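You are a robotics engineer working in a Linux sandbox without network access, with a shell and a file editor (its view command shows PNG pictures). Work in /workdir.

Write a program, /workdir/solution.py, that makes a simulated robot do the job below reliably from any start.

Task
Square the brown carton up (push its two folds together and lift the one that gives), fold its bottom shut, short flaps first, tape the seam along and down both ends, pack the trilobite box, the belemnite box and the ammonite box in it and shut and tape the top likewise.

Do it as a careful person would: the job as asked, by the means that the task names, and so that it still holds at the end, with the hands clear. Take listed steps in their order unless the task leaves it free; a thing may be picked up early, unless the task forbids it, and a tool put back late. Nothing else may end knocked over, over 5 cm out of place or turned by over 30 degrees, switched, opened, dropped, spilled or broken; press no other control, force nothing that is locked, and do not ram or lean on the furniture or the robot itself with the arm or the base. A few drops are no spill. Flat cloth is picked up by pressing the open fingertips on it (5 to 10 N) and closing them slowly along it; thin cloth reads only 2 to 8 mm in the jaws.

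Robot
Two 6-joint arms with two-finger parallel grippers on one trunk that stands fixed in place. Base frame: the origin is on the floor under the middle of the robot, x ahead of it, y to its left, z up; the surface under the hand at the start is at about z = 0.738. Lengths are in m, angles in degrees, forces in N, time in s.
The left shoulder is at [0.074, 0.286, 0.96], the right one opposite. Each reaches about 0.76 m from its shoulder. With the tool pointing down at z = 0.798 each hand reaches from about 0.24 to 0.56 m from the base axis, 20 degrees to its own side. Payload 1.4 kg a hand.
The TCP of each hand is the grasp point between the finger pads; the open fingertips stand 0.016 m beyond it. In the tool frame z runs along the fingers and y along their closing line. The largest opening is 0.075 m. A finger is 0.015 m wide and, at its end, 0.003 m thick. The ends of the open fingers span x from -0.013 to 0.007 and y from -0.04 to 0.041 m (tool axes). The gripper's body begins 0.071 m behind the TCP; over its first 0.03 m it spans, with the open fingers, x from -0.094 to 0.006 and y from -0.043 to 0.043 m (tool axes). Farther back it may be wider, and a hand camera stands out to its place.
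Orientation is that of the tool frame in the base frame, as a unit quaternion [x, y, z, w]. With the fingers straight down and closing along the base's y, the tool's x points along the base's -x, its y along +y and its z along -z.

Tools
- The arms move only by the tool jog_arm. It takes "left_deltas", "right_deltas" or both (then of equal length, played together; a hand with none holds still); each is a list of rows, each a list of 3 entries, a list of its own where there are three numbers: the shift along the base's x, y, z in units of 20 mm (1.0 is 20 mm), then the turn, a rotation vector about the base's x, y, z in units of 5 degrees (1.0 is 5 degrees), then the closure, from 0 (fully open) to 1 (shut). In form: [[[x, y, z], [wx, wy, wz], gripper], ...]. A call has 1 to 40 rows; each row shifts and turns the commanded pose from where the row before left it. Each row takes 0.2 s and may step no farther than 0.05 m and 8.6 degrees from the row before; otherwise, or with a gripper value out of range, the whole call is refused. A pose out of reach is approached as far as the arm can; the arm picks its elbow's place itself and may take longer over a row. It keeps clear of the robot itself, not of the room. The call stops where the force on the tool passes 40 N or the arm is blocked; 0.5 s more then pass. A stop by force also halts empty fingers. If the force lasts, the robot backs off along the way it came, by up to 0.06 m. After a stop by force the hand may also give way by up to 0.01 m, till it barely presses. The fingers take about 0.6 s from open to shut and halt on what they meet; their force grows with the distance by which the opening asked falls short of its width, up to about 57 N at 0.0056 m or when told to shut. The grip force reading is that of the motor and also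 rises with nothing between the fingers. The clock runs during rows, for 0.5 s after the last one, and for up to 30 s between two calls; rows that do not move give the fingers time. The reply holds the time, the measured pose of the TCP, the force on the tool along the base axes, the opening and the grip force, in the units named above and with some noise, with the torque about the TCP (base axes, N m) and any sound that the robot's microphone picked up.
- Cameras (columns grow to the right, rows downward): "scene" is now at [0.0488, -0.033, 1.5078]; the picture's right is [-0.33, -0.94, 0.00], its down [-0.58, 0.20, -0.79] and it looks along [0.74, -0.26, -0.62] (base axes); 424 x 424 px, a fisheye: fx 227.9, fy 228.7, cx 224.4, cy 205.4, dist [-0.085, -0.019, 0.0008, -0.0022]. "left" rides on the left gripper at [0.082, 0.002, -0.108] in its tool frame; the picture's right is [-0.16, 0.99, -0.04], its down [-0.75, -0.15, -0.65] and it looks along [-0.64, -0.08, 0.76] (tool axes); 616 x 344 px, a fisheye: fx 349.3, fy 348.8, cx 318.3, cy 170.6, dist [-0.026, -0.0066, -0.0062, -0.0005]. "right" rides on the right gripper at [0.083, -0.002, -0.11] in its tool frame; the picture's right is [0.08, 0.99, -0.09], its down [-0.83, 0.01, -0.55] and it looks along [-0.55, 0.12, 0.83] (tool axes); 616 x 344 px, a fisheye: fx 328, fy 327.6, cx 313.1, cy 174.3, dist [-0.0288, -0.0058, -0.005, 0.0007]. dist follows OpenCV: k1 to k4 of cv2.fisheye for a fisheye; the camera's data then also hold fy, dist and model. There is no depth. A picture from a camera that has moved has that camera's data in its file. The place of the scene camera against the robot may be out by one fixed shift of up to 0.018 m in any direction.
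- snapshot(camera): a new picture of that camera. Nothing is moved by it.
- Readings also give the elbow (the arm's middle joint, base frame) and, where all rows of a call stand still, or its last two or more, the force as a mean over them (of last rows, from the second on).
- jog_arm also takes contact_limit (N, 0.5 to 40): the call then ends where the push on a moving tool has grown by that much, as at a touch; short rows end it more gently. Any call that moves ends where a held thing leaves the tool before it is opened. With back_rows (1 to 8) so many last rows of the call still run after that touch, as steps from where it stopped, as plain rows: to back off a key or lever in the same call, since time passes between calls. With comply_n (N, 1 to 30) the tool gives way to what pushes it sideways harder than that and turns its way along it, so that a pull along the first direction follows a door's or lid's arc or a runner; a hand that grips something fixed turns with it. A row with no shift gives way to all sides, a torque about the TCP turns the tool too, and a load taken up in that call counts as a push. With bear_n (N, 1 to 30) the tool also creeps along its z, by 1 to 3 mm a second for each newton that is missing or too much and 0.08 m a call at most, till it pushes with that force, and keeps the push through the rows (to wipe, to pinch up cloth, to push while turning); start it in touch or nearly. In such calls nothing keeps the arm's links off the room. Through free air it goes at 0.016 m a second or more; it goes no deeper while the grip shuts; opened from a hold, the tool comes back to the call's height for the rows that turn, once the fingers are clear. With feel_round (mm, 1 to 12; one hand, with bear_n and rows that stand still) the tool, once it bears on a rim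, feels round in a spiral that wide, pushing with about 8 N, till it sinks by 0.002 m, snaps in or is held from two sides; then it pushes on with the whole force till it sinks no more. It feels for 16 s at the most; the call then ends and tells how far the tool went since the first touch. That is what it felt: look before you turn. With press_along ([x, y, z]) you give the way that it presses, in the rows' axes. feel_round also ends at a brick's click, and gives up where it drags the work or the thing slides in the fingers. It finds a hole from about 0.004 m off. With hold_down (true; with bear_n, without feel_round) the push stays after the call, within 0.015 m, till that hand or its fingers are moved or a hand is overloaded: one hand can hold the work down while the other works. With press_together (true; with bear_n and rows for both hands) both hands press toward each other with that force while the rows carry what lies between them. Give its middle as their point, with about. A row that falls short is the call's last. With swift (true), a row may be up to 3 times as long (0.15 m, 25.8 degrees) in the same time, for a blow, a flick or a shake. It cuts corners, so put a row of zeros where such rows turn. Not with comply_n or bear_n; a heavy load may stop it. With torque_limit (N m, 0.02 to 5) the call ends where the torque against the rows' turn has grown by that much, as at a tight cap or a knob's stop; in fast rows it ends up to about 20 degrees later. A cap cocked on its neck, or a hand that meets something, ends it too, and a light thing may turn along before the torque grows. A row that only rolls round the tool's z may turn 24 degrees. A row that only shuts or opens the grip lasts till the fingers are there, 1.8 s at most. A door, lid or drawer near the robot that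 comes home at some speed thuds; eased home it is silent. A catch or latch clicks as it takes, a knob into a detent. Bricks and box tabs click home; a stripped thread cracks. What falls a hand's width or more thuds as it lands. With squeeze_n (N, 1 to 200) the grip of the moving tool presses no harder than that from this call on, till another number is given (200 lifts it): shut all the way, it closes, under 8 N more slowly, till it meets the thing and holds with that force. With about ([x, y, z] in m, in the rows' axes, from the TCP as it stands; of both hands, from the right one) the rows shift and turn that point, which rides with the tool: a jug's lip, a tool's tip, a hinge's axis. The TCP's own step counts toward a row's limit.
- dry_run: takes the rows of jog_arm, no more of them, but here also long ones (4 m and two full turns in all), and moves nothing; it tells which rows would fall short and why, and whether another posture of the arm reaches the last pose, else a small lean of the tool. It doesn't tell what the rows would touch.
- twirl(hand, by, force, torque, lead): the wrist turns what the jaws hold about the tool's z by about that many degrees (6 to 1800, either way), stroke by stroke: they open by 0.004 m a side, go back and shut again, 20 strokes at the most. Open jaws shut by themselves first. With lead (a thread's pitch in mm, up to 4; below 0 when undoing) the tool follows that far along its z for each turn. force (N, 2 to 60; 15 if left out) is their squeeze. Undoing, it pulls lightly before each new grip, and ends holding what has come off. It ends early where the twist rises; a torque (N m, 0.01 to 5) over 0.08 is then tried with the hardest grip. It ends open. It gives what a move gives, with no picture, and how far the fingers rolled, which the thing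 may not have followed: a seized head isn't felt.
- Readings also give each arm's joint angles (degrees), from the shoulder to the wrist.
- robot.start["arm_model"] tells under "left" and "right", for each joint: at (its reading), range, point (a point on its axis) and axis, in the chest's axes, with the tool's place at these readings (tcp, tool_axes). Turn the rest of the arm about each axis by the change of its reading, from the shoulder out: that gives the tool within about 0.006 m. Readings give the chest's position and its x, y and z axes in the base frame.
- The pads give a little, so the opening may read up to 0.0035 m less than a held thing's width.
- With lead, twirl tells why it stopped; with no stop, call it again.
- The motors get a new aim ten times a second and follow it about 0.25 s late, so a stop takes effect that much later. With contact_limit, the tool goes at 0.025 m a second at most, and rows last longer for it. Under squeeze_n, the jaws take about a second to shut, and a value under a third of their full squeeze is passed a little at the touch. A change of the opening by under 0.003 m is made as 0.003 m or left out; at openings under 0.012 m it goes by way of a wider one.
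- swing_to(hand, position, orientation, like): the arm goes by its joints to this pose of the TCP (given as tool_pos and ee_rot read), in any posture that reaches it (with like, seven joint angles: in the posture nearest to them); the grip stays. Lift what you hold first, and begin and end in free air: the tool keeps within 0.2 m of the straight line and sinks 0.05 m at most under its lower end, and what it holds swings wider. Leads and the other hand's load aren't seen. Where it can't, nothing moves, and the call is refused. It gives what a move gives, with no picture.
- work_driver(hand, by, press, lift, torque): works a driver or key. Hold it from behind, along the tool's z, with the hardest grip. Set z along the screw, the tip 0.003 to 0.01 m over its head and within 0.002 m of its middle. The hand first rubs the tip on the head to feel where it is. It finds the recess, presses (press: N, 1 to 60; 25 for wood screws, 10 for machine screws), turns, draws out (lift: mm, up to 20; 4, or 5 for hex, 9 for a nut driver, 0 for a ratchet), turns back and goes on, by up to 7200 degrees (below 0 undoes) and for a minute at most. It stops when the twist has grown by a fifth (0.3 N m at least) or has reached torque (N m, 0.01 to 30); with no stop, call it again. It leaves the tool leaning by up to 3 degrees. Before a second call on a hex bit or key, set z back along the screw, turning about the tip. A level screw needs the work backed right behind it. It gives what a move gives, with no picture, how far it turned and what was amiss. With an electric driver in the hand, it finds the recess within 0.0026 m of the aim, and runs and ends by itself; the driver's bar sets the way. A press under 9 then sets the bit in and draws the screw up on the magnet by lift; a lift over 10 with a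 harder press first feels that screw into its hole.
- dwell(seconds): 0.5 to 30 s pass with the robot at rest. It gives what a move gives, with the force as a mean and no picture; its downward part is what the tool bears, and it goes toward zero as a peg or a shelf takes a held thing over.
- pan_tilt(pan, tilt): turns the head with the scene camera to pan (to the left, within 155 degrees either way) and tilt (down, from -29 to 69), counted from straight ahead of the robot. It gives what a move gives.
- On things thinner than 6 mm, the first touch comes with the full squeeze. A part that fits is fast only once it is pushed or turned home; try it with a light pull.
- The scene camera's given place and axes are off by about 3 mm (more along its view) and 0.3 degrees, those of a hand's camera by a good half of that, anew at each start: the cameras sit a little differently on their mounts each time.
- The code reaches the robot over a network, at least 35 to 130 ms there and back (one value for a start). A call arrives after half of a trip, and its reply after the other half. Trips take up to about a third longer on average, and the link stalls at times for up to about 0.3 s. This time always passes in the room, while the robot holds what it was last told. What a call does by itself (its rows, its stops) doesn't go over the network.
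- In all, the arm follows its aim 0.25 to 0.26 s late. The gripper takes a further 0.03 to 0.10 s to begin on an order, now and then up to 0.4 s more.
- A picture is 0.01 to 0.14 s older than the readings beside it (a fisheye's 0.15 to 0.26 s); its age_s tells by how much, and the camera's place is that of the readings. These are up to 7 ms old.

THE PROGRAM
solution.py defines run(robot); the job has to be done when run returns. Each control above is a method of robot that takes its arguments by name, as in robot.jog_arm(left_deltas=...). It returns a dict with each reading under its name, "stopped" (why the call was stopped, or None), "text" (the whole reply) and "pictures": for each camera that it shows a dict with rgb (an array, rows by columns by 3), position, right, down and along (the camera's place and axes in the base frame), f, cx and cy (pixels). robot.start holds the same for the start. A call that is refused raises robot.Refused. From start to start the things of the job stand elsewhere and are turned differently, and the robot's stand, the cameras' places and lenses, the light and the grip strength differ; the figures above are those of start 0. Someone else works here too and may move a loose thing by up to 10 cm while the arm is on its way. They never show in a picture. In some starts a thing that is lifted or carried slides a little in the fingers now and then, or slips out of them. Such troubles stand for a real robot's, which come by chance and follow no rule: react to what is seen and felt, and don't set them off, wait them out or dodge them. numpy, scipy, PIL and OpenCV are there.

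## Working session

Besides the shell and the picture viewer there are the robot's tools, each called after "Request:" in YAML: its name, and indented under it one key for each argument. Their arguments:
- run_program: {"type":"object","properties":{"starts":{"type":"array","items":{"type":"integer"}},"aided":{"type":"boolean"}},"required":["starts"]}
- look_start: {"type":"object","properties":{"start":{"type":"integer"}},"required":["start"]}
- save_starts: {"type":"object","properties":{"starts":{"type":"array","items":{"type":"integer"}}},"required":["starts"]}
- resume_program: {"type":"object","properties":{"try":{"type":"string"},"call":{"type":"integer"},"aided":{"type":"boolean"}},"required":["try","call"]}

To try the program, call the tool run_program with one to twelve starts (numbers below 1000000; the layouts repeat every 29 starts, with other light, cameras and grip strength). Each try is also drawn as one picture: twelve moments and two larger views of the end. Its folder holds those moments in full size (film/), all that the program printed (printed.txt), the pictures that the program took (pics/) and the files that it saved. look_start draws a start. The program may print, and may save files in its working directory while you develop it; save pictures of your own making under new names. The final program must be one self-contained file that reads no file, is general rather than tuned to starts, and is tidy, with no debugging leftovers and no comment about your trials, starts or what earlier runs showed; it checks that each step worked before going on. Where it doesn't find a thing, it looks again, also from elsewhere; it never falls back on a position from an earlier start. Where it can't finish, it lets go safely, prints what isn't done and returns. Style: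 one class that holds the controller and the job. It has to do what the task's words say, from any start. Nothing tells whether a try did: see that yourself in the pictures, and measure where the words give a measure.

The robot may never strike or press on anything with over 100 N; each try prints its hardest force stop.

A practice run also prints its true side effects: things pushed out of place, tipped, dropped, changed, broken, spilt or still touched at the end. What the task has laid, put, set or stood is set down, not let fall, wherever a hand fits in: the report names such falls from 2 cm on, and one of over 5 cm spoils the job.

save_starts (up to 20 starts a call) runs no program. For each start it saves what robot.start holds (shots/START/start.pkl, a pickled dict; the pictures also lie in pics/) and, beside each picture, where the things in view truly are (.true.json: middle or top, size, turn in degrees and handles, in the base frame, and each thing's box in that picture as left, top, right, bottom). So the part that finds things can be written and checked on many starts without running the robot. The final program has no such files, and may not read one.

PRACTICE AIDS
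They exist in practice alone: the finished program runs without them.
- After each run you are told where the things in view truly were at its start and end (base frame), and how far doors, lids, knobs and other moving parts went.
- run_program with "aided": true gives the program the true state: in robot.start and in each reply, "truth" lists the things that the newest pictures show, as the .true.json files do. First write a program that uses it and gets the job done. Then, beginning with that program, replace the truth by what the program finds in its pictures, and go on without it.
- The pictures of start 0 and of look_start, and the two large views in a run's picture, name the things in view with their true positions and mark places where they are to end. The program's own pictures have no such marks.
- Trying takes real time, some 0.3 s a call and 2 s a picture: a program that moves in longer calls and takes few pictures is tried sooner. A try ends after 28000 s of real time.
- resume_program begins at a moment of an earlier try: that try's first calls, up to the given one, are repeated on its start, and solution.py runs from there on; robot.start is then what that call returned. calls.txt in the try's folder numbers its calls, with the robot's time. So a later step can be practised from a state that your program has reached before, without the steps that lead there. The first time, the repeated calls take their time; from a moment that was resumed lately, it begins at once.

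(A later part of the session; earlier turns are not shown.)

```bash
cd /workdir && cat src/p_tape.py
```

```text
    # ------------------------------------------------------------------ flaps

    def on_flap(self, face, angle, radius=FLAP, out=CARD):
        return at(self.carton, flap_point(self.form.rim, self.form.skew, face, angle, radius, out))

    def outward(self, face):
        return frame(self.carton)[1] @ wall(face, self.form.skew)[1]

    def set_flaps(self, **angles):
        self.set_carton(self.carton, flaps=tuple(angles.get(face, angle) for face, angle in zip(FACES, self.form.flaps)))

    def plan_short(self, face):
        """The right hand's axes with which its fingers' backs lie on a short flap, so flat that they don't wedge the carton away."""
        sways = grid(range(-30, 31, 5), range(-40, 41, 5))
        axes = rot("z", heading(-self.outward(face)) + sways[:, 0]) @ rot("y", -17) @ rot("x", sways[:, 1]) @ rot("y", -129)
        ease = np.min([self.ease("right", p, axes, CORNER, carton=self.obstacles["carton"][2:4])
                       for p in (self.on_short(face, 0) + 0.03 * Z, self.on_short(face, 106, 0.052))], 0)
        return least(axes, np.abs(sways).sum(1) / 100 - ease)

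    def on_short(self, face, angle, radius=FLAP):
        return self.on_flap(face, angle, radius) + 0.008 * (face == "left") * self.outward("near")

    def press_short(self, face):
        """Press on a short flap's edge, bend it in past level and hold it there."""
        for _ in range(5):
            self.shove(self.spot, 0.03 if face == "left" else 0.05)
            self.rest("left", out=10)
            axes, first, self.closure["right"] = self.plan_short(face), self.form.flaps[face == "right"], 1.0
            self.travel({"right": (self.on_short(face, first) + 0.033 * Z, axes)}, BACK)
            if self.track() > 0.015:
                continue
            normal = self.outward(face)
            self.move("right", (self.on_short(face, first) + 0.003 * normal + 0.008 * Z, axes), point=BACK, step=0.012)
            self.move("right", *[(self.on_short(face, angle), axes, -10 * Z - 2 * normal) for angle in (8, 15, 22) if angle > first],
                      *[(self.on_short(face, angle), axes, -4.5 / np.sin(np.radians(angle)) * Z) for angle in range(30, 73, 7)], point=BACK)
            self.set_flaps(**{face: 65})
            self.track()
            radius = np.clip(np.linalg.norm((self.aimed("right", CORNER)[0] - self.on_flap(face, 0, 0)) @ np.c_[normal, Z]), 0.044, 0.056)
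            self.move("right", *[(self.on_short(face, angle, radius), axes, -5.5 * Z) for angle in range(80, 109, 7)], point=CORNER)
            if self.miss("right", CORNER)[2] > 0.004:
                self.nudge("right", TCP, -9 * Z, CORNER)
            self.set_flaps(**{"right": 90, face: 90})
            if self.track() < 0.025 and self.miss("right", CORNER)[2] < 0.01:
                return
            self.release_short(face, 35)
        raise Trouble(f"the {face} flap doesn't fold")

    def release_short(self, face, rest):
        """Let a short flap spring back to about this angle."""
        axes = self.aim["right"][1]
        self.move("right", *[(self.on_short(face, angle, 0.05), axes) for angle in (95, 80, 65, 50)],
                  (self.on_short(face, 50, 0.05) + 0.07 * Z, axes), point=CORNER)
        self.set_flaps(**{"right": 60, face: rest})
        self.track()

    def long_pose(self, face, angle, lean, depth=0.016):
        """The fingertips' place and the axes of a hand that holds a long flap by its left edge."""
        along, up = frame(self.carton)[1][:, 1], unit(self.on_flap(face, angle) - self.on_flap(face, angle, 0))
        return (self.on_flap(face, angle, 0.06, CARD / 2) + (LONG / 2 - 0.004 - depth) * along,
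                np.c_[-up, np.cross(along, up), -along] @ rot("y", lean))

    def plan_long(self, face):
        leans, far = np.arange(-20, 31, 3), face == "far"
        ease = np.min([self.ease("left", *self.long_pose(face, angle, leans, depth), carton=self.obstacles["carton"][2:2 + far],
                                 other=far and angle < 50 and self.aim["right"])
                       for angle, depth in ((0, -0.03), (0, 0.016), (38, -0.03), (38, 0.016), (55, 0.016), (70, 0.016))], 0)
        return least(leans, np.abs(leans - 15) / 150 - np.minimum(ease, 0.5 + ease / 4))

    def bend_long(self, face, lean, force, *angles):
        self.move("left", *[(*self.long_pose(face, angle, lean), -force * Z) for angle in angles], turn=4)
        self.set_flaps(**{face: angles[-1]})

    def crease_long(self, face):
        """Take a long flap by its left edge and bend it in half way; return the hand's lean."""
        for first in self.form.flaps[2 + (face == "far")] * np.array([1, 1, 0.5, 1, 0]):
            lean, self.closure["left"] = self.plan_long(face), 0.45
            self.travel({"left": self.long_pose(face, first, lean, -0.03)})
            if self.track() > 0.015:
                continue
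            self.move("left", self.long_pose(face, first, lean, -0.01), self.long_pose(face, first, lean), step=0.012)
            self.jaws("left", 0, squeeze_n=40)
            self.bend_long(face, lean, 8, *np.linspace(first, 42, 4))
            if self.width("left") > 0.0015:
                return lean
            self.jaws("left", 0.04)
            self.move("left", self.long_pose(face, 30, lean, -0.03))
            self.set_flaps(**{face: first})
        raise Trouble(f"the {face} flap doesn't fold")

    def shut_far(self):
        """Bend the far flap over the short ones with the left hand, and let the right hand take it over."""
        for _ in range(3):
            lean = self.crease_long("far")
            self.nudge("right", 0.095 * Z + 0.03 * self.outward("right"), point=CORNER, step=0.018)
            press = at(self.carton, 0.026, -0.06, self.form.rim + CARD)
            axes = self.stance("right", [press, press + 0.08 * Z], frame(self.carton)[1] @ squeeze_axes(1, 0, -20, 28, 20),
                               carton=placed(self.carton, standing_carton(self.form.rim, [90, 90, 50, 90], 0)[2:3]))[0]
            self.travel({"right": (press + 0.08 * Z, axes)})
            self.bend_long("far", lean, 5, 54, 66, 80, 74)
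            self.move("right", (press + 0.025 * Z, axes), (press + 0.012 * Z, axes, -5 * Z), step=0.012)
            self.bend_long("far", lean, 0, 74)
            self.jaws("left", 0.013)
            self.move("left", self.long_pose("far", 76, lean, -0.03), step=0.012)
            self.move("right", (press, axes, -9 * Z))
            self.set_flaps(far=90)
            if self.track() < 0.02 and abs(self.miss("right")[2]) < 0.009:
                return
            self.nudge("right", 0.02 * Z)
            self.set_flaps(far=35)
        raise Trouble("the far flap can't be held shut")

    def hold_flaps(self):
        """Press both long flaps shut with the open fingers of the left hand."""
        def seam(x, z):
            return at(self.carton, x, 0.055, self.form.rim + z)

        near, far = self.form.flaps[2:]
        aside, above = -0.02 * (near < 90 <= far), 0.02 + FLAP * np.cos(np.radians(near))
        for force in (18, 18, 15, 15, 12):
            axes = self.stance("left", [seam(0, 0.004), seam(aside, above)], frame(self.carton)[1] @ squeeze_axes(-1, 10, 0, 52, -90),
                               carton=[], opening=OPENING)[0]
            self.closure["left"] = 0.4 * (far == 90)
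            self.travel({"left": (seam(aside, above + 0.015), axes)})
            if self.track() > 0.015:
                continue
            self.move("left", (seam(aside, 0.55 * above), axes),
                      (seam(aside / 4, 0.3 * above), axes, 70 * aside * self.outward("near") - 3 * Z), step=0.01)
            self.closure["left"] = 0.4
            pressed = self.move("left", (seam(0, 0.004), axes, -8 * Z), (seam(0, 0.004), axes, -force * Z), step=0.008)
            if pressed and abs(self.miss("left")[2] + 0.006) < 0.012:
                return self.set_flaps(near=90, far=90)
            self.move("left", (seam(0, above), axes))
        raise Trouble("the long flaps can't be held shut")

    def fold_flaps(self):
        """Fold the upper flaps in, the short ones first, hand over hand. In the end the left hand holds them shut."""
        self.press_short("right")
        self.release_short("right", 60)
        self.press_short("left")
        self.shut_far()
        lean = self.crease_long("near")
        self.bend_long("near", lean, 6, 54, 66, 80)
        self.bend_long("near", lean, 0.5, 60, 38)
        self.jaws("left", 0.02)
        self.move("left", self.long_pose("near", 38, lean, -0.03), step=0.015)
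        self.set_carton(self.carton, skew=0.0)
        self.hold_flaps()
        self.nudge("right", TCP)
        self.nudge("right", 0.06 * Z + 0.02 * self.outward("right"))

    # ------------------------------------------------------------------ the tape gun

    def pick_up(self, hand, name, widths, weight, centre, balls, squeeze):
        """Shut the fingers on a thing and take its weight; False if their opening doesn't fit it."""
        self.settle(hand, tries=2)
        opening, (p, axes) = self.width(hand), self.aimed(hand)
        self.jaws(hand, 0, squeeze_n=squeeze)
        if not widths[0] < self.width(hand) < widths[1]:
            self.jaws(hand, opening)
            self.nudge(hand, 0.08 * Z)
            return False
        self.load[hand], self.cargo[hand] = (weight, (centre - p) @ axes), np.c_[(balls[:, :3] - p) @ axes, balls[:, 3]]
        self.taken[hand] = name, self.width(hand), (p, axes)
        del self.obstacles[name]
        return True

    def let_go(self, hand, opening):
        self.load[hand], self.cargo[hand] = (0.0, TCP), ()
        del self.taken[hand]
        self.nudge(hand, TCP)
        self.jaws(hand, opening)

    def put_down(self, hand, p, axes, point=TCP):
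        self.travel({hand: (p + 0.04 * Z, axes)}, point)
        self.move(hand, (p, axes), point=point, step=0.008)
        self.let_go(hand, 0.066)
        self.nudge(hand, 0.09 * Z)

    def gun_pose(self, place, grip, above=0.0):
        turn, (axes, spot) = rot("z", place[..., 3]), GRIPS[grip]
        return place[..., :3] + turn @ (spot if self.face > 0 else spot * [1.3, -1, 1]) + (GUN_HEIGHT + above) * Z, turn @ axes

    def gun_ease(self, places, grip):
        return np.min([self.ease("right", *self.gun_pose(np.array(places), grip, above), TCP, gun=[]) for above in (0, 0.09)], 0)

    def find_gun(self):
        """Look for the gun from the hand, else from the head. After a fall it may lie on either face."""
        for out in (None, 80, 95, 10):
            if out:
                self.rest("right", out=out)
            view, spot = (self.look(), self.spot_gun) if out else (self.look("right"), self.spot_hub)
            seen = [(*spot(view, face), face) for face in ((1, -1) if "gun" in self.fallen else (1,))]
            place, score, face = max(seen, key=lambda guess: guess[1] + guess[2] * (0.02 if out else 0.25))
            self.note(*[guess[1] for guess in seen], face)
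            if score > (0.4 if out else 0.55):
                self.face = face
                return self.set_gun(place)
        raise Trouble("the tape gun isn't to be seen")

    def hover(self, grip):
        """Bring the open right hand over the gun and look; False if the gun lies elsewhere."""
        before, self.closure["right"] = self.gun, 0.1
        self.travel({"right": self.gun_pose(np.r_[at(before, 0.03 * X), before[3]], grip, 0.1)}, TCP)
        self.find_gun()
        return apart(np.r_[(self.gun - before)[:3], wrap(self.gun[3] - before[3])]) < 0.03

    def take_gun(self, grip):
        for _ in range(5):
            if not self.hover(grip):
                continue
            self.move("right", self.gun_pose(self.gun, grip, 0.05), self.gun_pose(self.gun, grip), point=TCP, step=0.018)
            middle, self.gun_home = self.gun + [0, 0, GUN_HEIGHT, 0], self.gun if self.gun_home is None else self.gun_home
            if self.pick_up("right", "gun", (0.015, 0.03), GUN_WEIGHT, at(middle, 0.03 * X),
                            np.c_[at(middle, GUN_BALLS[:, :3] * [1, self.face, 1]), GUN_BALLS[:, 3]], 200):
                return self.nudge("right", 0.04 * Z, step=0.012)
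        raise Trouble("the tape gun can't be picked up")

    def put_gun(self, place, grip):
        self.put_down("right", *self.gun_pose(place, grip))
        self.set_gun(place)

    def move_gun(self, place):
        """Lay the gun at a place, with the grip that suits both ends of the way; False if it isn't seen there."""
        grip = max(GRIPS, key=lambda grip: min(*self.gun_ease([self.gun, place], grip), 0.1))
        self.take_gun(grip)
        self.put_gun(place, grip)
        return self.hover(grip)

    def hoist(self, place, roll):
        turn = rot("z", place[..., 3])
        return [(place[..., :3] + turn @ [along, HANDLE[1] * self.face, GUN_HEIGHT + above], turn @ rot("y", lean) @ DOWN @ rot("z", roll))
                for along, above, lean in HOIST]

    def turn_gun_over(self):
        """Raise the handle in a light grip till it is in line with the fingers, roll it by half a turn and lower it again."""
        places = self.places(0.02, range(0, 91, 10), self.parking, 0.1)
        things, felt = self.room(places, np.vstack([border(0.15, 0.06, 0.02), [0.02 * Z]]), "gun")
        ease = np.min([self.ease("right", *pose, TCP, gun=[]) for roll in (0, 180) for pose in self.hoist(places, roll)], 0)
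        face = self.face
        if not self.move_gun(least(places, 8 * lack(things, 0.03) + 5 * lack(felt, 0.01) + lack(ease, 0.6))) or self.face != face:
            return
        up, down = self.hoist(self.gun, 0), self.hoist(self.gun, 180)[::-1]
        self.move("right", up[1], up[0], point=TCP, step=0.018)
        if self.pick_up("right", "gun", (0.015, 0.03), GUN_WEIGHT / 2, up[0][0], np.zeros((0, 4)), 12):
            self.move("right", *up[1:], point=TCP, step=0.015)
            self.jaws("right", 0, squeeze_n=200)
            p, axes = up[-1][0] + 0.04 * Z, up[-1][1]
            way = max((-90, 90), key=lambda roll: self.margin("right", p, axes @ rot("z", roll)))
            self.move("right", *[(p, axes @ rot("z", roll)) for roll in (0, way, 180)], down[0], point=TCP, step=0.015)
            self.jaws("right", 0, squeeze_n=12)
            self.move("right", *down[1:], point=TCP, step=0.015)
            self.let_go("right", 0.066)
            self.nudge("right", 0.09 * Z)
            self.face = -face
            self.set_gun(np.r_[at(self.gun, 2 * face * HANDLE[1] * Y), self.gun[3]])

    def park_gun(self, flat_spot):
        """Lay the gun out of the carton's way, turned so that the hand can take it for taping."""
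        places = self.places(0.02, range(10, 81, 10), self.gun, 0.25)
        things = self.room(places, GUN_BALLS[:, :3] + 0.02 * Z, "gun")[0] - 0.02
        head, handle = (self.room(places, outline)[1] for outline in (np.vstack([ring(ROLL, 0.055), GUN_BALLS[-4:, :3]]), GUN_BALLS[:4, :3]))
        busy = [box for place in (self.carton, flat_spot) for box in placed(place, FLAT + [(-0.22 * Y, np.eye(3), np.array([0.08, 0.05, 0.1]))])]
        busy += placed(self.spot, [(-0.08 * Y, np.eye(3), np.array([0.13, 0.16, 0.1]))])
        clear = np.min([box_distance(at_all(places, GUN_BALLS[:, :3]), box) - GUN_BALLS[:, 3] for box in busy], (0, 2))
        ease = np.min([self.gun_ease(places, grip) for grip in GRIPS], 0)
        self.parking = least(places, np.linalg.norm((places - self.gun) * [1, 1, 0, 0.001], axis=1) + lack(ease, 0.5) + 3 * lack(ease, 0.2)
                             + 8 * (lack(things, 0.02) + lack(head, 0.02) + lack(handle, -0.03)) + 4 * lack(clear, 0.02))
        self.carry_gun(self.parking)

    def carry_gun(self, place):
        """Bring the gun to a place, lying on its proper face."""
        for _ in range(7):
            try:
                if self.face < 0:
                    self.turn_gun_over()
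                elif self.move_gun(place) and self.face > 0:
                    return self.fallen.discard("gun")
            except Slip:
                self.find_gun()
        raise Trouble("the tape gun can't be brought to its place")

    def roller_pose(self, x, y, z, pitch=90, push=TCP):
        """The roller's place by the carton's rim, the right hand's axes and its push."""
        return (at(self.carton, x, y, self.form.rim + z), rot("z", self.carton[3] - 90) @ rot("y", pitch) @ rot("x", 90) @ GRIPS["taping"][0],
                frame(self.carton)[1] @ push)

    def roll(self, *stops, step=0.008):
        """Lead the gun's roller through these stops; True if tape is heard coming off the roll."""
        self.move("right", *[self.roller_pose(*stop) for stop in stops], point=NOSE, step=step, turn=3)
        return "rip" in str(self.reading.get("heard"))

    def roller_place(self):
        """Where the roller is in the carton's frame. The carton may have given way to it."""
        self.track()
        return (self.pose("right", NOSE)[0] - at(self.carton, 0, 0, self.form.rim)) @ frame(self.carton)[1]

    def tape_wall(self):
        """Roll tape up the right end; return how far aside the roller has to be aimed, and where the top begins."""
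        for aside in (0, -0.014, 0.014, -0.028):
            self.roll((aside, -0.13, -0.052), step=0.015)
            self.settle("right", point=NOSE, within=0.003)
            ripped = self.roll(*[(aside, -0.116, -0.052, 90, 6.5 * Y)] * 2, step=0.006)
            x = aside + np.clip(0.7 * self.miss("right", NOSE) @ self.outward("near"), -0.008, 0.008)
            self.track()
            if self.roll((x, -0.116, -0.028, 90, 6.5 * Y), step=0.006) or ripped:
                edge = np.clip(self.roller_place()[1] + 0.019, -0.105, -0.085)
                self.roll((x, -0.116, -0.004, 90, 6.5 * Y), step=0.004)
                return aside, edge
        return None

    def tape_top(self, aside, edge):
        """Roll tape from the right end to past the middle of the seam, and pull the gun back so that it cuts."""
        self.roll((aside, -0.118, 0.005), (aside, -0.118, 0.03), step=0.012)
        for edge in edge + np.array([0, 0.012, 0.024]):
            self.track()
            self.roll((aside, edge, 0.03, 85), step=0.012)
            self.settle("right", point=NOSE, within=0.003)
            self.roll((aside, edge, 0.016, 85, -7 * Z), step=0.005)
            miss = self.miss("right", NOSE) @ frame(self.carton)[1]
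            if miss[2] > -0.018:
                break
            self.roll((aside, -0.125, 0.03, 85))
        x = aside - np.clip(0.7 * miss[0], -0.008, 0.008)
        ripped = self.roll((x, edge + 0.01, 0.016, 85, Y - 7 * Z), (x, 0.012, 0.016, 85, Y - 7 * Z), step=0.01)
        self.roll((x, 0.012, 0.016, 85), (x, 0.012, 0.03, 85), (x, -0.04, 0.13, 85), step=0.02)
        return ripped

    def lay_strip(self):
        """While the left hand holds the flaps down, tape up the right end and along the seam; True if both were heard."""
        self.take_gun("taping")
        self.travel({"right": self.roller_pose(0, -0.17, 0)[:2]}, NOSE)
        self.track()
        found = self.tape_wall()
        ripped = bool(found) and self.tape_top(*found)
        if not found:
            self.roll((0, -0.17, 0), step=0.015)
        self.peek("right")
        self.put_gun(self.parking, "taping")
        return ripped

    def is_taped(self):
        """Whether the right hand's camera sees tape on the right end and along the right half of the seam."""
        rim, self.closure["right"] = self.form.rim, 0.0
        self.travel({"right": (at(self.carton, 0.012, -0.18, rim + 0.08), squeeze_axes(1, self.carton[3], -10, 17, 90))})
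        line = np.vstack([grid([0], [-LONG / 2 - CARD], rim - np.arange(0.003, 0.036, 0.008)), grid([0], np.arange(-0.1, -0.01, 0.008), [rim + CARD])])
        view = self.look("right")
        stripes = [self.stripe(view, line + aside * X) for aside in (0, -0.008, 0.008)]
        self.note(max(stripes, key=lambda stripe: (stripe > TAPED).sum()))
        return any((stripe < TAPED).sum() < 2 and len(stripe) > 0.7 * len(line) for stripe in stripes)

    def tape_end(self):
        """Lay a strip until it is seen to lie there, and take the left hand off the flaps."""
        ripped = 0
        for _ in range(6):
            try:
                ripped += self.lay_strip()
            except Slip:
                self.find_gun()
                self.carry_gun(self.parking)
            if ripped == 3 or self.is_taped():
                self.nudge("left", TCP)
                self.nudge("left", 0.07 * Z)
                return
        raise Trouble("the tape doesn't stick")

    def tape(self):
        """Tape the seam along and down both ends, with one strip from each end."""
        self.tape_end()
        self.set_carton(self.carton - [0, 0, 0, 180])
        self.shove(self.spot)
        self.rest("right")
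        self.hold_flaps()
        self.tape_end()
```

```bash
cd /workdir && cat src/c_sight.py src/n_look.py
```

```text
# Pictures. A view is a picture with its camera's place, axes and lens.
def view_of(picture):
    u, _, v = np.linalg.svd(np.array([picture[key] for key in ("right", "down", "along")], float).T)
    return {"rgb": np.asarray(picture["rgb"], np.float32), "position": np.array(picture["position"], float),
            "axes": u @ v, "focus": np.array([picture["f"], picture["fy"]]),
            "middle": np.array([picture["cx"], picture["cy"]]), "lens": np.r_[picture["dist"][::-1], 1]}


def project(view, points):
    q = (points - view["position"]) @ view["axes"]
    radius = np.hypot(q[..., 0], q[..., 1]) + 1e-9
    angle = np.arctan2(radius, q[..., 2])
    bent = angle * np.polyval(view["lens"], np.minimum(angle, 1.2) ** 2)
    return q[..., :2] * (bent / radius)[..., None] * view["focus"] + view["middle"]


def ground(view, pixels, z):
    """Where the rays through these pixels reach the height z."""
    m = (pixels - view["middle"]) / view["focus"]
    angle = bent = np.linalg.norm(m, axis=-1, keepdims=True) + 1e-9
    for _ in range(8):
        angle = bent / np.polyval(view["lens"], np.minimum(angle, 1.2) ** 2)
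    rays = np.concatenate([m * np.sin(angle) / bent, np.cos(angle)], -1) @ view["axes"].T
    return view["position"] + rays * ((z - view["position"][2]) / rays[..., 2])[..., None]


def sample(image, pixels):
    """An image's values at these pixels; 0 outside it."""
    flat = pixels.reshape(-1, 2).astype(np.float32)
    rows = np.resize(flat, (len(flat) // 512 + 1, 512, 2))
    values = cv2.remap(image.astype(np.float32), rows, None, cv2.INTER_LINEAR)
    return values.reshape(-1, *image.shape[2:])[:len(flat)].reshape(pixels.shape[:-1] + image.shape[2:])


def on_map(image, points):
    return sample(image, (points[..., 1::-1] - MAP[0, 0, 1::-1]) / CELL)


def spread(image, size):
    return cv2.dilate(image.astype(np.float32), cv2.getStructuringElement(cv2.MORPH_ELLIPSE, (size, size)))


def ramp(value, low, high):
    return np.clip((value - low) / (high - low), 0, 1)


def silhouette(view, boxes, corner=0, zoom=1, shape=None):
    mask = np.zeros(shape or view["rgb"].shape[:2], np.uint8)
    for outline in project(view, np.array([centre + (CORNERS * half) @ axes.T for centre, axes, half in boxes]).reshape(-1, 8, 3)):
        hull = cv2.convexHull(np.round(((outline - corner + 0.5) * zoom - 0.5) * 16).astype(np.int32))
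        cv2.fillConvexPoly(mask, hull, 1, cv2.LINE_8, 4)
    return mask


def classify(view, table, brown, felt):
    """Add to a view how much each pixel looks like felt, card, red plastic or glare, from 0 to 1."""
    rgb = view["rgb"] + 8
    spots = project(view, grid(np.arange(0.25, 0.62, 0.01), np.arange(-0.7, 0.3, 0.01), [table]))
    colours = sample(np.log(cv2.blur(rgb, (3, 3))), np.vstack([view["middle"], spots[sample(view["clear"], spots) > 0.99]]))
    if felt is None:
        redness = colours @ [1.2, -1, 0]
        felt = np.median(colours[redness <= np.percentile(redness, 25)], 0)
    for _ in range(3):
        off = colours - felt
        felt = np.median([felt, *colours[(np.ptp(off, axis=1) < 0.12) & (np.abs(off.mean(1)) < 0.4)]], 0)
    tint = np.log(cv2.GaussianBlur(rgb, (0, 0), 0.6)) - felt
    warmth = rgb[..., 0] - 1.2 * np.exp(felt[0] - felt[2]) * rgb[..., 2]
    view["green"], view["tint"], off = felt, tint, tint
    for _ in range(4):
        view["felt"] = ramp(np.linalg.norm(np.diff(off), axis=-1), 0.2, 0.1) * ramp(np.abs(off.mean(-1)), 0.7, 0.45)
        weight = (view["felt"] * view["clear"])[..., None] * np.ones(3, np.float32)
        off = tint - cv2.blur(tint * weight, (31, 31)) / (cv2.blur(weight, (31, 31)) + 0.1)
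    view["card"] = spread(ramp(tint[..., 0] - tint[..., 2], 0.6 * brown, 0.75 * brown), 3) * ramp(warmth / np.maximum(spread(warmth, 3), 5), 0.15, 0.85)
    view["red"] = ramp(np.log(rgb[..., 0] * rgb[..., 1:].min(-1) / rgb[..., 1] ** 2), 0.08, 0.24)
    view["glare"] = ramp(rgb.min(-1), 195, 225)


def search(view, probes, places):
    """The place at which the probes (an image and points of the thing, each) read most, and its score, 1 at best."""
    readings = [sample(np.dstack([(2 * image - 1) * view["clear"], view["clear"]]), project(view, at_all(places, points))).mean(1)
                for image, points in probes]
    readings = np.array([reading[:, 0] / (0.15 + 0.85 * reading[:, 1]) for reading in readings])
    scores = (readings.mean(0) + readings.min(0)) / 2
    return places[scores.argmax()], scores.max()


def home_in(view, probes, places):
    for step in (0.008, 0.003, 0.001):
        place, score = search(view, probes, places)
        places = place + grid(*[np.arange(-2, 3) * step] * 2, [0], np.arange(-2, 3) * step * 400)
    return search(view, probes, places)


def fit(view, weights, shape, start, steps):
    """The parameters whose shape covers most weight, and the share that this is of all the weight around it."""
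    cols, rows, width, height = cv2.boundingRect(spread(silhouette(view, shape(start)), 81).astype(np.uint8))
    if not width:
        return start, 0.0
    window = cv2.resize(weights[rows:rows + height, cols:cols + width].astype(np.float32), None, fx=3, fy=3)

    def covered(parameters):
        return window[silhouette(view, shape(parameters), (cols, rows), 3, window.shape) > 0]

    best, moves = np.array(start, float), np.diag(steps)[np.nonzero(steps)]
    most = covered(best).sum()
    for scale in 0.5 ** np.arange(6):
        for _ in range(8):
            before = most
            for move in np.vstack([moves, -moves]) * scale:
                gain = covered(best + move).sum()
                if gain > most:
                    best, most = best + move, gain
            if most == before:
                break
    return best, most / (window[window > 0].sum() + 500)


def trace(view, near, reach):
    """The place, near this one, where the flat carton's outline best follows steps from bright to dark."""
    points, normals = flat_outline()
    light = np.dstack([np.log(cv2.blur(view["rgb"][..., 0] + 8, (3, 3))), view["clear"]])
    for step in (0.008, 0.0035):
        span, reach = np.arange(-reach, reach + 0.001, step), 0.0105
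        places = near + grid(span, span, [0], np.arange(-2, 3) * step * 300)
        inner, outer = (sample(light, project(view, at_all(places, points + side * normals))) for side in (-step, step))
        near = least(places, (inner[..., 1] * outer[..., 1] * (0.3 - ramp(inner[..., 0] - outer[..., 0], 0.1, 0.6))).sum(1))
    return near


def edge_pixels(view, points, normals, reach):
    """Where a bright face gives way to dark near these points of its outline, the way out there, and which show it."""
    pixels = project(view, points)
    out = unit(project(view, points + 0.002 * normals) - pixels)
    offsets = np.arange(-reach - 4, reach + 4.1, 0.5)
    lines = pixels[:, None] + offsets[:, None] * out[:, None]
    light, clear = sample(cv2.GaussianBlur(view["rgb"][..., 0], (0, 0), 0.6), lines), sample(view["clear"], lines)
    light = np.maximum(light, 0.55 * light[:, :4].mean(1, keepdims=True))
    drop = (light[:, 4:-12] - light[:, 12:-4]) * clear[:, 14:-2] * np.linspace(1, 0.5, len(offsets) - 16)
    around = drop.argmax(1)[:, None] + np.arange(2, 15)
    profile = np.take_along_axis(light, around, 1)
    slope = np.maximum(-np.diff(profile), 0) ** 2 + 1e-6
    found = pixels + out * ((offsets[around[:, 1:]] - 0.25) * slope).sum(1, keepdims=True) / slope.sum(1, keepdims=True)
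    return found, out, (np.take_along_axis(clear, around, 1).min(1) > 0.99) & (profile[:, -1] < 0.7 * profile[:, 0])


def resect(view, place, shown):
    """The camera's pose from the flat carton that lies at a place and seems to lie at another, and how firmly that fixes it."""
    points, normals = flat_outline()
    points, normals, turn = at(place, points), normals @ frame(place)[1].T, rot("z", place[3] - shown[3])
    position, axes = place[:3] + turn @ (view["position"] - shown[:3]), turn @ view["axes"]

    def moved(by):
        return dict(view, position=position + by[:3] / 1000, axes=turn_by(by[3:6]) @ axes)

    def misfit(by):
        off = ((project(moved(by), points[seen]) - pixels[seen]) * out[seen]).sum(1) + by[6]
        return np.r_[by / [30, 30, 30, 5, 5, 5, 0.5], off / (1 + (4 * off / reach) ** 2) ** 0.4]

    change = np.zeros(7)
    for reach in (3, 2) if view["camera"] == "scene" else (14, 10, 6, 3, 2):
        pixels, out, seen = edge_pixels(moved(change), points, normals, reach)
        result = least_squares(misfit, change, max_nfev=15)
        change = result.x
    if (np.abs(result.fun[7:]) < 0.5).sum() < max(35, 0.85 * seen.sum()):
        return None
    doubt = np.linalg.inv(result.jac.T @ result.jac)[:6, :6] + np.diag([1.2] * 3 + [0.25] * 3) ** 2
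    return moved(change)["position"], moved(change)["axes"], np.linalg.inv(np.linalg.cholesky(doubt))


def labels(view, centre, reach, step):
    """The white labels that lie at the height of this centre and near it: place, length and tint of each one's frame."""
    span = np.arange(-reach, reach, step)
    pixels = project(view, centre + grid(span, span, [0])).reshape(len(span), -1, 2)
    light = sample(view["rgb"].min(-1), pixels)
    closing = np.ones((int(0.007 / step) | 1,) * 2)
    white = cv2.morphologyEx(light, cv2.MORPH_CLOSE, closing)
    white = cv2.morphologyEx(white, cv2.MORPH_OPEN, cv2.getStructuringElement(cv2.MORPH_ELLIPSE, (int(0.012 / step) | 1,) * 2))
    white = (white > 0.76 * spread(white, int(0.024 / step) | 1)) & (white > 90)
    found = []
    for contour in cv2.findContours(white.astype(np.uint8), cv2.RETR_LIST, cv2.CHAIN_APPROX_NONE)[0]:
        m = cv2.moments(contour)
        if m["m00"] * step ** 2 < 0.0008:
            continue
        spreads, ways = np.linalg.eigh(np.array([[m["mu02"], m["mu11"]], [m["mu11"], m["mu20"]]]) / m["m00"])
        width, length = (np.sqrt(12 * spreads) + 1) * step
        if 0.045 < length < 0.08 and 1.3 < length / width < 2.6 and m["m00"] > 0.9 * 12 * np.sqrt(spreads.prod()):
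            middle = centre + np.array([m["m01"], m["m10"], 0]) / m["m00"] * step - [reach, reach, 0]
            place = np.r_[middle, wrap(heading(ways[:, 1]), 180)]
            lid, label = (np.median(sample(view["rgb"] + 8, project(view, at(place, border(length / 2 + d, width / 2 + d)))), 0)
                          for d in (0.006, -0.005))
            found.append((place, length, np.log(lid / label) - np.log(lid / label).mean()))
    return found



    # ------------------------------------------------------------------ sight

    def look(self, camera="scene"):
        if camera in SIDE:
            self.call("dwell", seconds=0.6)
        return self.prepare(camera, self.call("snapshot", camera=camera)["pictures"][camera])

    def prepare(self, camera, picture):
        """A view from where the camera truly is, in which the arms are marked."""
        view = dict(view_of(picture), camera=camera)
        if camera == "scene":
            view["mount"] = view["position"]
        else:
            p, axes = np.array(self.reading[camera + "_tool_pos"]), from_quaternion(self.reading[camera + "_ee_rot"])
            view["mount"], view["joints"] = ((view["position"] - p) @ axes, axes.T @ view["axes"]), self.joints(camera)
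        self.set_camera(view)
        clear = 1 - silhouette(view, [(STAND[0] + y * Y, STAND[1], STAND[2] * [1, 0.1, 1])
                                      for y in np.arange(-0.42, 0.43, 0.07) if camera == "scene"])
        for hand in SIDE:
            centres, radii = self.balls(hand, *self.pose(hand), self.width(hand))
            limbs = np.linspace(centres[-1], [centres[-5], shoulder(hand) - 0.06 * Z], 12).reshape(-1, 3)
            centres, radii = np.vstack([centres, limbs]), np.r_[radii, [0.038] * 24] + (0.005 if hand == camera else 0.012)
            ahead = (centres - view["position"]) @ view["axes"]
            for pixel, radius, q in zip(project(view, centres), radii, ahead):
                if q[2] > radius:
                    cv2.circle(clear, (int(pixel[0]), int(pixel[1])), int(view["focus"][0] * radius / np.linalg.norm(q)) + 1, 0, -1)
        view["clear"] = clear * (cv2.blur(view["rgb"].max(-1), (5, 5)) > 14)
        classify(view, self.table, self.brown, self.green)
        return view

    def set_camera(self, view):
        if view["camera"] == "scene":
            view["position"] = view["mount"] + self.sight
        else:
            p, axes = self.true_pose(view["camera"], view["joints"])
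            view["position"], view["axes"] = p + axes @ (view["mount"][0] + self.bracket[view["camera"]]), axes @ view["mount"][1]
        return view

    def places(self, step=0.02, turns=range(0, 360, 15), near=None, reach=0.13):
        """Places to search: all over the table, or near one."""
        low, high = ([0.2, -0.85], [0.72, 0.42]) if near is None else (near[:2] - reach, near[:2] + reach)
        return grid(np.arange(low[0], high[0], step), np.arange(low[1], high[1], step), [self.table], turns)

    def spot_flat(self, view):
        """The place of the flat carton's middle, and how well it matches."""
        felt = sample(view["felt"] * view["clear"], project(view, MAP + self.table * Z)) > 0.5
        felt = cv2.medianBlur(felt.astype(np.uint8), 13)
        places = self.places(0.02, range(-60, 120, 8))
        places = places[on_map(cv2.fillConvexPoly(felt, cv2.convexHull(cv2.findNonZero(felt)), 1), places) > 0.5]
        place, score = home_in(view, [(view["card"], grid(np.linspace(-0.1, 0.1, 4), np.linspace(-0.155, 0.155, 5), [0.01])),
                                      (view["card"], border(0.104, 0.158, 0.01)), (view["felt"], border(0.134, 0.188))], places)
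        return trace(view, place, 0.024), score

    def spot_gun(self, view, face=1):
        """The place under the middle of the gun, if it lies on this face, and how well it matches."""
        thing, lift = np.max([view["card"], view["red"], view["glare"], (1 - view["felt"]) / 2], 0), GUN_HEIGHT * Z
        handle = HANDLE + lift + grid(np.linspace(-0.052, 0.045, 6), [0], [0.008])
        around = np.vstack([handle[:5] + 0.034 * Y, handle[:5] - 0.034 * Y, handle[:1] - 0.03 * X, ring(ROLL + lift, 0.09)[[2, 3, 7, 8]]])
        probes = [(spread(view["red"], 3), handle), (thing, ring(ROLL + lift, 0.046)), (1 - thing, around)]
        place, score = home_in(view, [(image, points * [1, face, 1]) for image, points in probes], self.places(0.015, range(-180, 180, 10)))
        fitted = fit(view, (2 * thing - 1) * view["clear"], lambda p: gun_shape(p, face), place, [0.004, 0.004, 0, 2])[0]
        return (fitted if np.linalg.norm(fitted[:2] - place[:2]) < 0.025 else place), score

    def spot_hub(self, view, face=1):
        """The same in a view from close by, from its red handle and its red hub, which only the proper face shows."""
        handle, hub = HANDLE + grid(np.linspace(-0.02, 0.055, 5), [0], [GUN_HEIGHT + 0.014]), ROLL + (GUN_HEIGHT + 0.026) * Z
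        red = np.maximum(view["red"], view["glare"])
        probes = [(red, handle), (red if face > 0 else 1 - view["red"], ring(hub, 0.02 + 0.007 * face)), (1 - view["red"], ring(hub, 0.047)),
                  (1 - red, np.vstack([handle[:4] + 0.022 * Y, handle[:4] - 0.022 * Y, ring(hub, 0.066)]))]
        place, score = home_in(view, [(image, points * [1, face, 1]) for image, points in probes],
                               self.places(0.008, self.gun[3] + np.arange(-25, 26, 5), self.gun, 0.05))
        return fit(view, (red + view["red"] / 2 - 0.75) * view["clear"], lambda p: gun_shape(p, face, RED_PARTS if face > 0 else GUN[:1]),
                   place, [0.002, 0.002, 0, 1])[0], score

    def spot_leaflet(self, view):
        across, felt = np.linspace(-0.195, 0.195, 9), view["felt"]
        others = spread(silhouette(view, self.obstacles["carton"] + self.obstacles["gun"] + self.obstacles["board"]), 3)
        return home_in(dict(view, clear=view["clear"] * (1 - others)),
                       [(1 - felt, grid([0.005], across, [0.008])), (1 - felt, grid([0.03], across, [0.09])),
                        (felt, grid([-0.009], across, [0])), (felt, grid([-0.02, 0, 0.02], [-0.235, 0.235], [0]))],
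                       grid(np.arange(0.44, 0.86, 0.007), np.arange(-0.55, 0.2, 0.025), [self.table], range(-36, 37, 4)))

    def spot_board(self, view):
        lids = np.array(list(self.boxes.values()))[:, :2]
        start = np.r_[lids.mean(0), self.table, heading(np.linalg.svd(lids - lids.mean(0))[2][1])]
        others = silhouette(view, sum((self.obstacles[name] for name in ("carton", *self.boxes)), []))
        return home_in(dict(view, clear=view["clear"] * (1 - others)),
                       [(1 - view["felt"], border(0.055, 0.133, 0.01)), (view["felt"], border(0.074, 0.152))],
                       self.places(0.006, start[3] + np.arange(-15, 16, 3), start, 0.02))[0]

    def spot_boxes(self, view, centre, reach, step):
        """The places of the lids at this height and their labels' lengths, by the boxes' names."""
        found = {}
        for place, length, tint in labels(view, centre, reach, step):
            likeness = {name: tint @ unit(colour) for name, colour in SPECIMENS.items()}
            name = max(likeness, key=likeness.get)
            if likeness[name] > max(0.45 * np.linalg.norm(SPECIMENS[name]), 0.7 * np.linalg.norm(tint), found.get(name, [0])[0]):
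                found[name] = likeness[name], place, length
        return {name: value[1:] for name, value in found.items()}

    def vantages(self, hand, target, count):
        """Poses, as unlike as may be, from which a hand's camera overlooks a target."""
        gaze = unit([-0.58, 0, 0.81])
        for steep, near in ((0.72, 0.32), (0.64, 0.35), (0.56, 0.38), (0.48, 0.44), (0.4, 0.55)):
            stances = np.vstack([STANCES[STANCES @ gaze @ Z < -steep]] * 2)
            poses = target - stances @ CAMERA - stances @ gaze * np.repeat([near, near + 0.09], len(stances) // 2)[:, None]
            q = inverse(hand, poses, stances)
            able = np.nonzero((joint_margin(q) > 10) & (np.abs(q[:, [0, 5]]).max(1) < 65))[0]
            if len(able) > 40:
                break
        ease = self.ease(hand, poses[able] - 0.03 * Z, stances[able], TCP, (), opening=OPENING)
        able = able[ease > ease.max() - 0.1]
        unlike = np.linalg.norm((q[able, None] - q[able]) * [1, 1, 1, 1, 1, 0.3], axis=-1)
        picks = [unlike.sum(1).argmax()]
        while len(picks) < count:
            picks.append(unlike[picks].min(0).argmax())
        return [(poses[i], stances[i]) for i in sorted(able[picks], key=lambda i: q[i, 4])]

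    def calibrate(self, views, place):
        """Find the errors of both arms and of the scene camera from their views of the flat carton; False if too few show it."""
        spreads = np.r_[0.02, 0.02, 0.01, 3, [0.008] * 3, ([0.8, 0.7, 0.7, 4, 1.2, 2] + [0.002] * 3 + [0.0013] * 3) * 2]

        def misfit(guess):
            values, misfits = guess * spreads, [guess]
            self.carton, self.sight = place + values[:4], values[4:7]
            for hand, own in zip(SIDE, values[7:].reshape(2, 12)):
                home = shoulder(hand) + 0.25 * X
                self.offset[hand], self.shift[hand], self.bracket[hand] = own[:6], TCP, own[9:]
                self.shift[hand] = own[6:9] + home - self.true_pose(hand, inverse(hand, home, DOWN))[0]
            for view, position, axes, firmness in fixes:
                self.set_camera(view)
                off = at(self.carton - [0, 0, 0, place[3]], position - place[:3]) - view["position"]
                misfits.append(firmness @ np.r_[off * 1000, turn_of(rot("z", values[3]) @ axes @ view["axes"].T)])
            return np.concatenate(misfits)

        guess = np.zeros(len(spreads))
        for reach in (0.064, 0.024):
            fixes = [(view, resect(self.set_camera(view), place, trace(view, place + (guess * spreads)[:4], reach))) for view in views]
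            fixes = [(view, *fix) for view, fix in fixes if fix]
            guess = least_squares(misfit, guess, loss="soft_l1", f_scale=2.5, max_nfev=8, ftol=1e-3).x
        fair = np.abs(misfit(guess)[len(guess):]).reshape(-1, 6).max(1) < 6
        cameras = [fix[0]["camera"] for fix, fits in zip(fixes, fair) if fits]
        self.table, self.aim = self.carton[2], {hand: (*self.pose(hand), TCP, TIP) for hand in SIDE}
        return "scene" in cameras and min(map(cameras.count, SIDE)) > 2

    def take_stock(self, view):
        """Note where the things and the free felt are; False if something isn't seen."""
        place, score = self.spot_flat(view)
        gun, gun_score = self.spot_gun(view)
        boxes = self.spot_boxes(view, np.array([0.45, 0.0, self.table + BOARD_HEIGHT + BOX_HEIGHT]), 0.45, 0.0015)
        if score < 0 or gun_score < 0.4 or len(boxes) < len(SPECIMENS):
            return False
        red, self.light, blue = np.median(sample(view["tint"], project(view, at(place, border(0.08, 0.12)))), 0)
        self.brown, self.green = red - blue, view["green"]
        classify(view, self.table, self.brown, self.green)
        self.set_carton(place)
        self.set_gun(gun)
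        for name, (lid, _) in boxes.items():
            self.set_box(name, lid)
        self.obstacles.update(table=placed([0, 0, self.table, 0], TABLE), board=placed(self.spot_board(view), BOARD))
        self.obstacles["leaflet"] = placed(self.spot_leaflet(view)[0], LEAFLET)
        movable = spread(silhouette(view, self.obstacles["carton"] + self.obstacles["gun"]
                                    + placed(gun, [([0.11, -0.03, 0.03], np.eye(3), [0.045, 0.03, 0.03])])), 7)
        self.backdrop = spread((view["card"] > 0.3) * (1 - movable), 7)
        felt = sample(np.maximum(view["felt"] * view["clear"], movable), project(view, MAP + self.table * Z)) > 0.2
        felt = cv2.medianBlur(felt.astype(np.uint8), 5)
        self.felt = (cv2.distanceTransform(felt, cv2.DIST_L2, 5) - cv2.distanceTransform(1 - felt, cv2.DIST_L2, 5)) * CELL
        return True

    def survey(self):
        """Find the things, and tie both arms and the scene camera to the flat carton."""
        for more, (pan, tilt) in enumerate(((-20, 58), (-10, 62), (-30, 54), (-15, 50))):
            self.rest(*SIDE, out=80 + 4 * more)
            self.call("pan_tilt", pan=pan, tilt=tilt)
            views = [self.look()]
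            if not self.take_stock(views[0]):
                continue
            place = self.carton
            for hand in SIDE:
                for pose in self.vantages(hand, place[:3], 4 + more):
                    self.travel({hand: pose}, TCP)
                    views.append(self.look(hand))
                self.rest(hand)
            if any(self.calibrate(views, place - [0, 0, 0, turn]) for turn in (0, 180)):
                place = self.carton
                if self.take_stock(views[0]):
                    return self.set_carton(place)
        raise Trouble("the carton, the boxes and the tape gun were not all found")

    def set_carton(self, place, **changes):
        self.carton, self.form = np.array(place, float), self.form._replace(**changes)
        self.obstacles["carton"] = placed(self.carton, carton_shape(self.form))

    def set_gun(self, place):
        self.gun, self.obstacles["gun"] = place, gun_shape(place, self.face)

    def set_box(self, name, place):
        self.boxes[name], self.obstacles[name] = place, placed(place, BOX)

    def match(self, view, place, form):
        """The place and form, near these, in which the carton fits the card in a scene view, and how well."""
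        others = sum((self.obstacles.get(name, []) for name in ("gun", "board", *self.boxes)), [])
        weights = np.minimum(2 * view["card"] - 1, 1 - self.backdrop) * view["clear"] * (1 - spread(silhouette(view, others), 5))
        found = np.r_[place, form.skew]
        for _ in range(4):
            before = found
            found, quality = fit(view, weights, lambda p: placed(p, carton_shape(form._replace(skew=p[4]))), before,
                                 [0.008, 0.008, 0, 4, 8 * shears(form)])
            if apart(found - before) < 0.01:
                break
        return found[:4], form._replace(skew=found[4]), quality

    def track(self, view=None, **changes):
        """Look where the carton is, with these changes to its form; return how far that is from where it was thought to be."""
        before = self.carton
        self.set_carton(before, **changes)
        place, form, quality = self.match(view or self.look(), before, self.form)
        if quality > 0.45:
            self.set_carton(place, skew=form.skew)
        return apart(self.carton - before)

    def is_open(self, view):
        """Whether one looks into the standing carton, which is darker inside than card that faces up."""
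        mouth = at(self.carton, grid([-0.03, 0, 0.03], np.linspace(-0.08, 0.08, 9), [self.form.rim + FLAP]))
        return np.median(sample(view["tint"], project(view, mouth))) < self.light - 0.45

    def stripe(self, view, line):
        """How much the carton differs in tint from the card on either side, at those points of a line that are in view."""
        pixels = project(view, at(self.carton, line + grid([-0.006, 0.006, -0.048, -0.04, 0.04, 0.048], [0], [0])[:, None]))
        middle, *sides = sample(cv2.blur(view["tint"], (3, 3)), pixels).reshape(3, 2, -1, 3).mean(1)
        seen = sample(view["clear"], pixels).reshape(3, 2, -1).min(1) > 0.5
        return np.where(seen[1:], np.linalg.norm(middle - sides, axis=-1), np.inf).min(0)[seen[0] & seen[1:].any(0)]

    def room(self, places, outline, *skip):
        """How far an outline at these places stays from the other things, and how far within the felt."""
        points = at_all(places, outline)
        boxes = [box for name, own in self.obstacles.items() if name not in ("table", *skip) for box in own]
        outer, inner = (np.array([box_distance(points, (centre, axes, half * [1, 1, k])) for centre, axes, half in boxes]) for k in (1, 20))
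        return np.where(outer < 0, inner, outer).min((0, 2)), on_map(self.felt + 1, points).min(1) - 1
```

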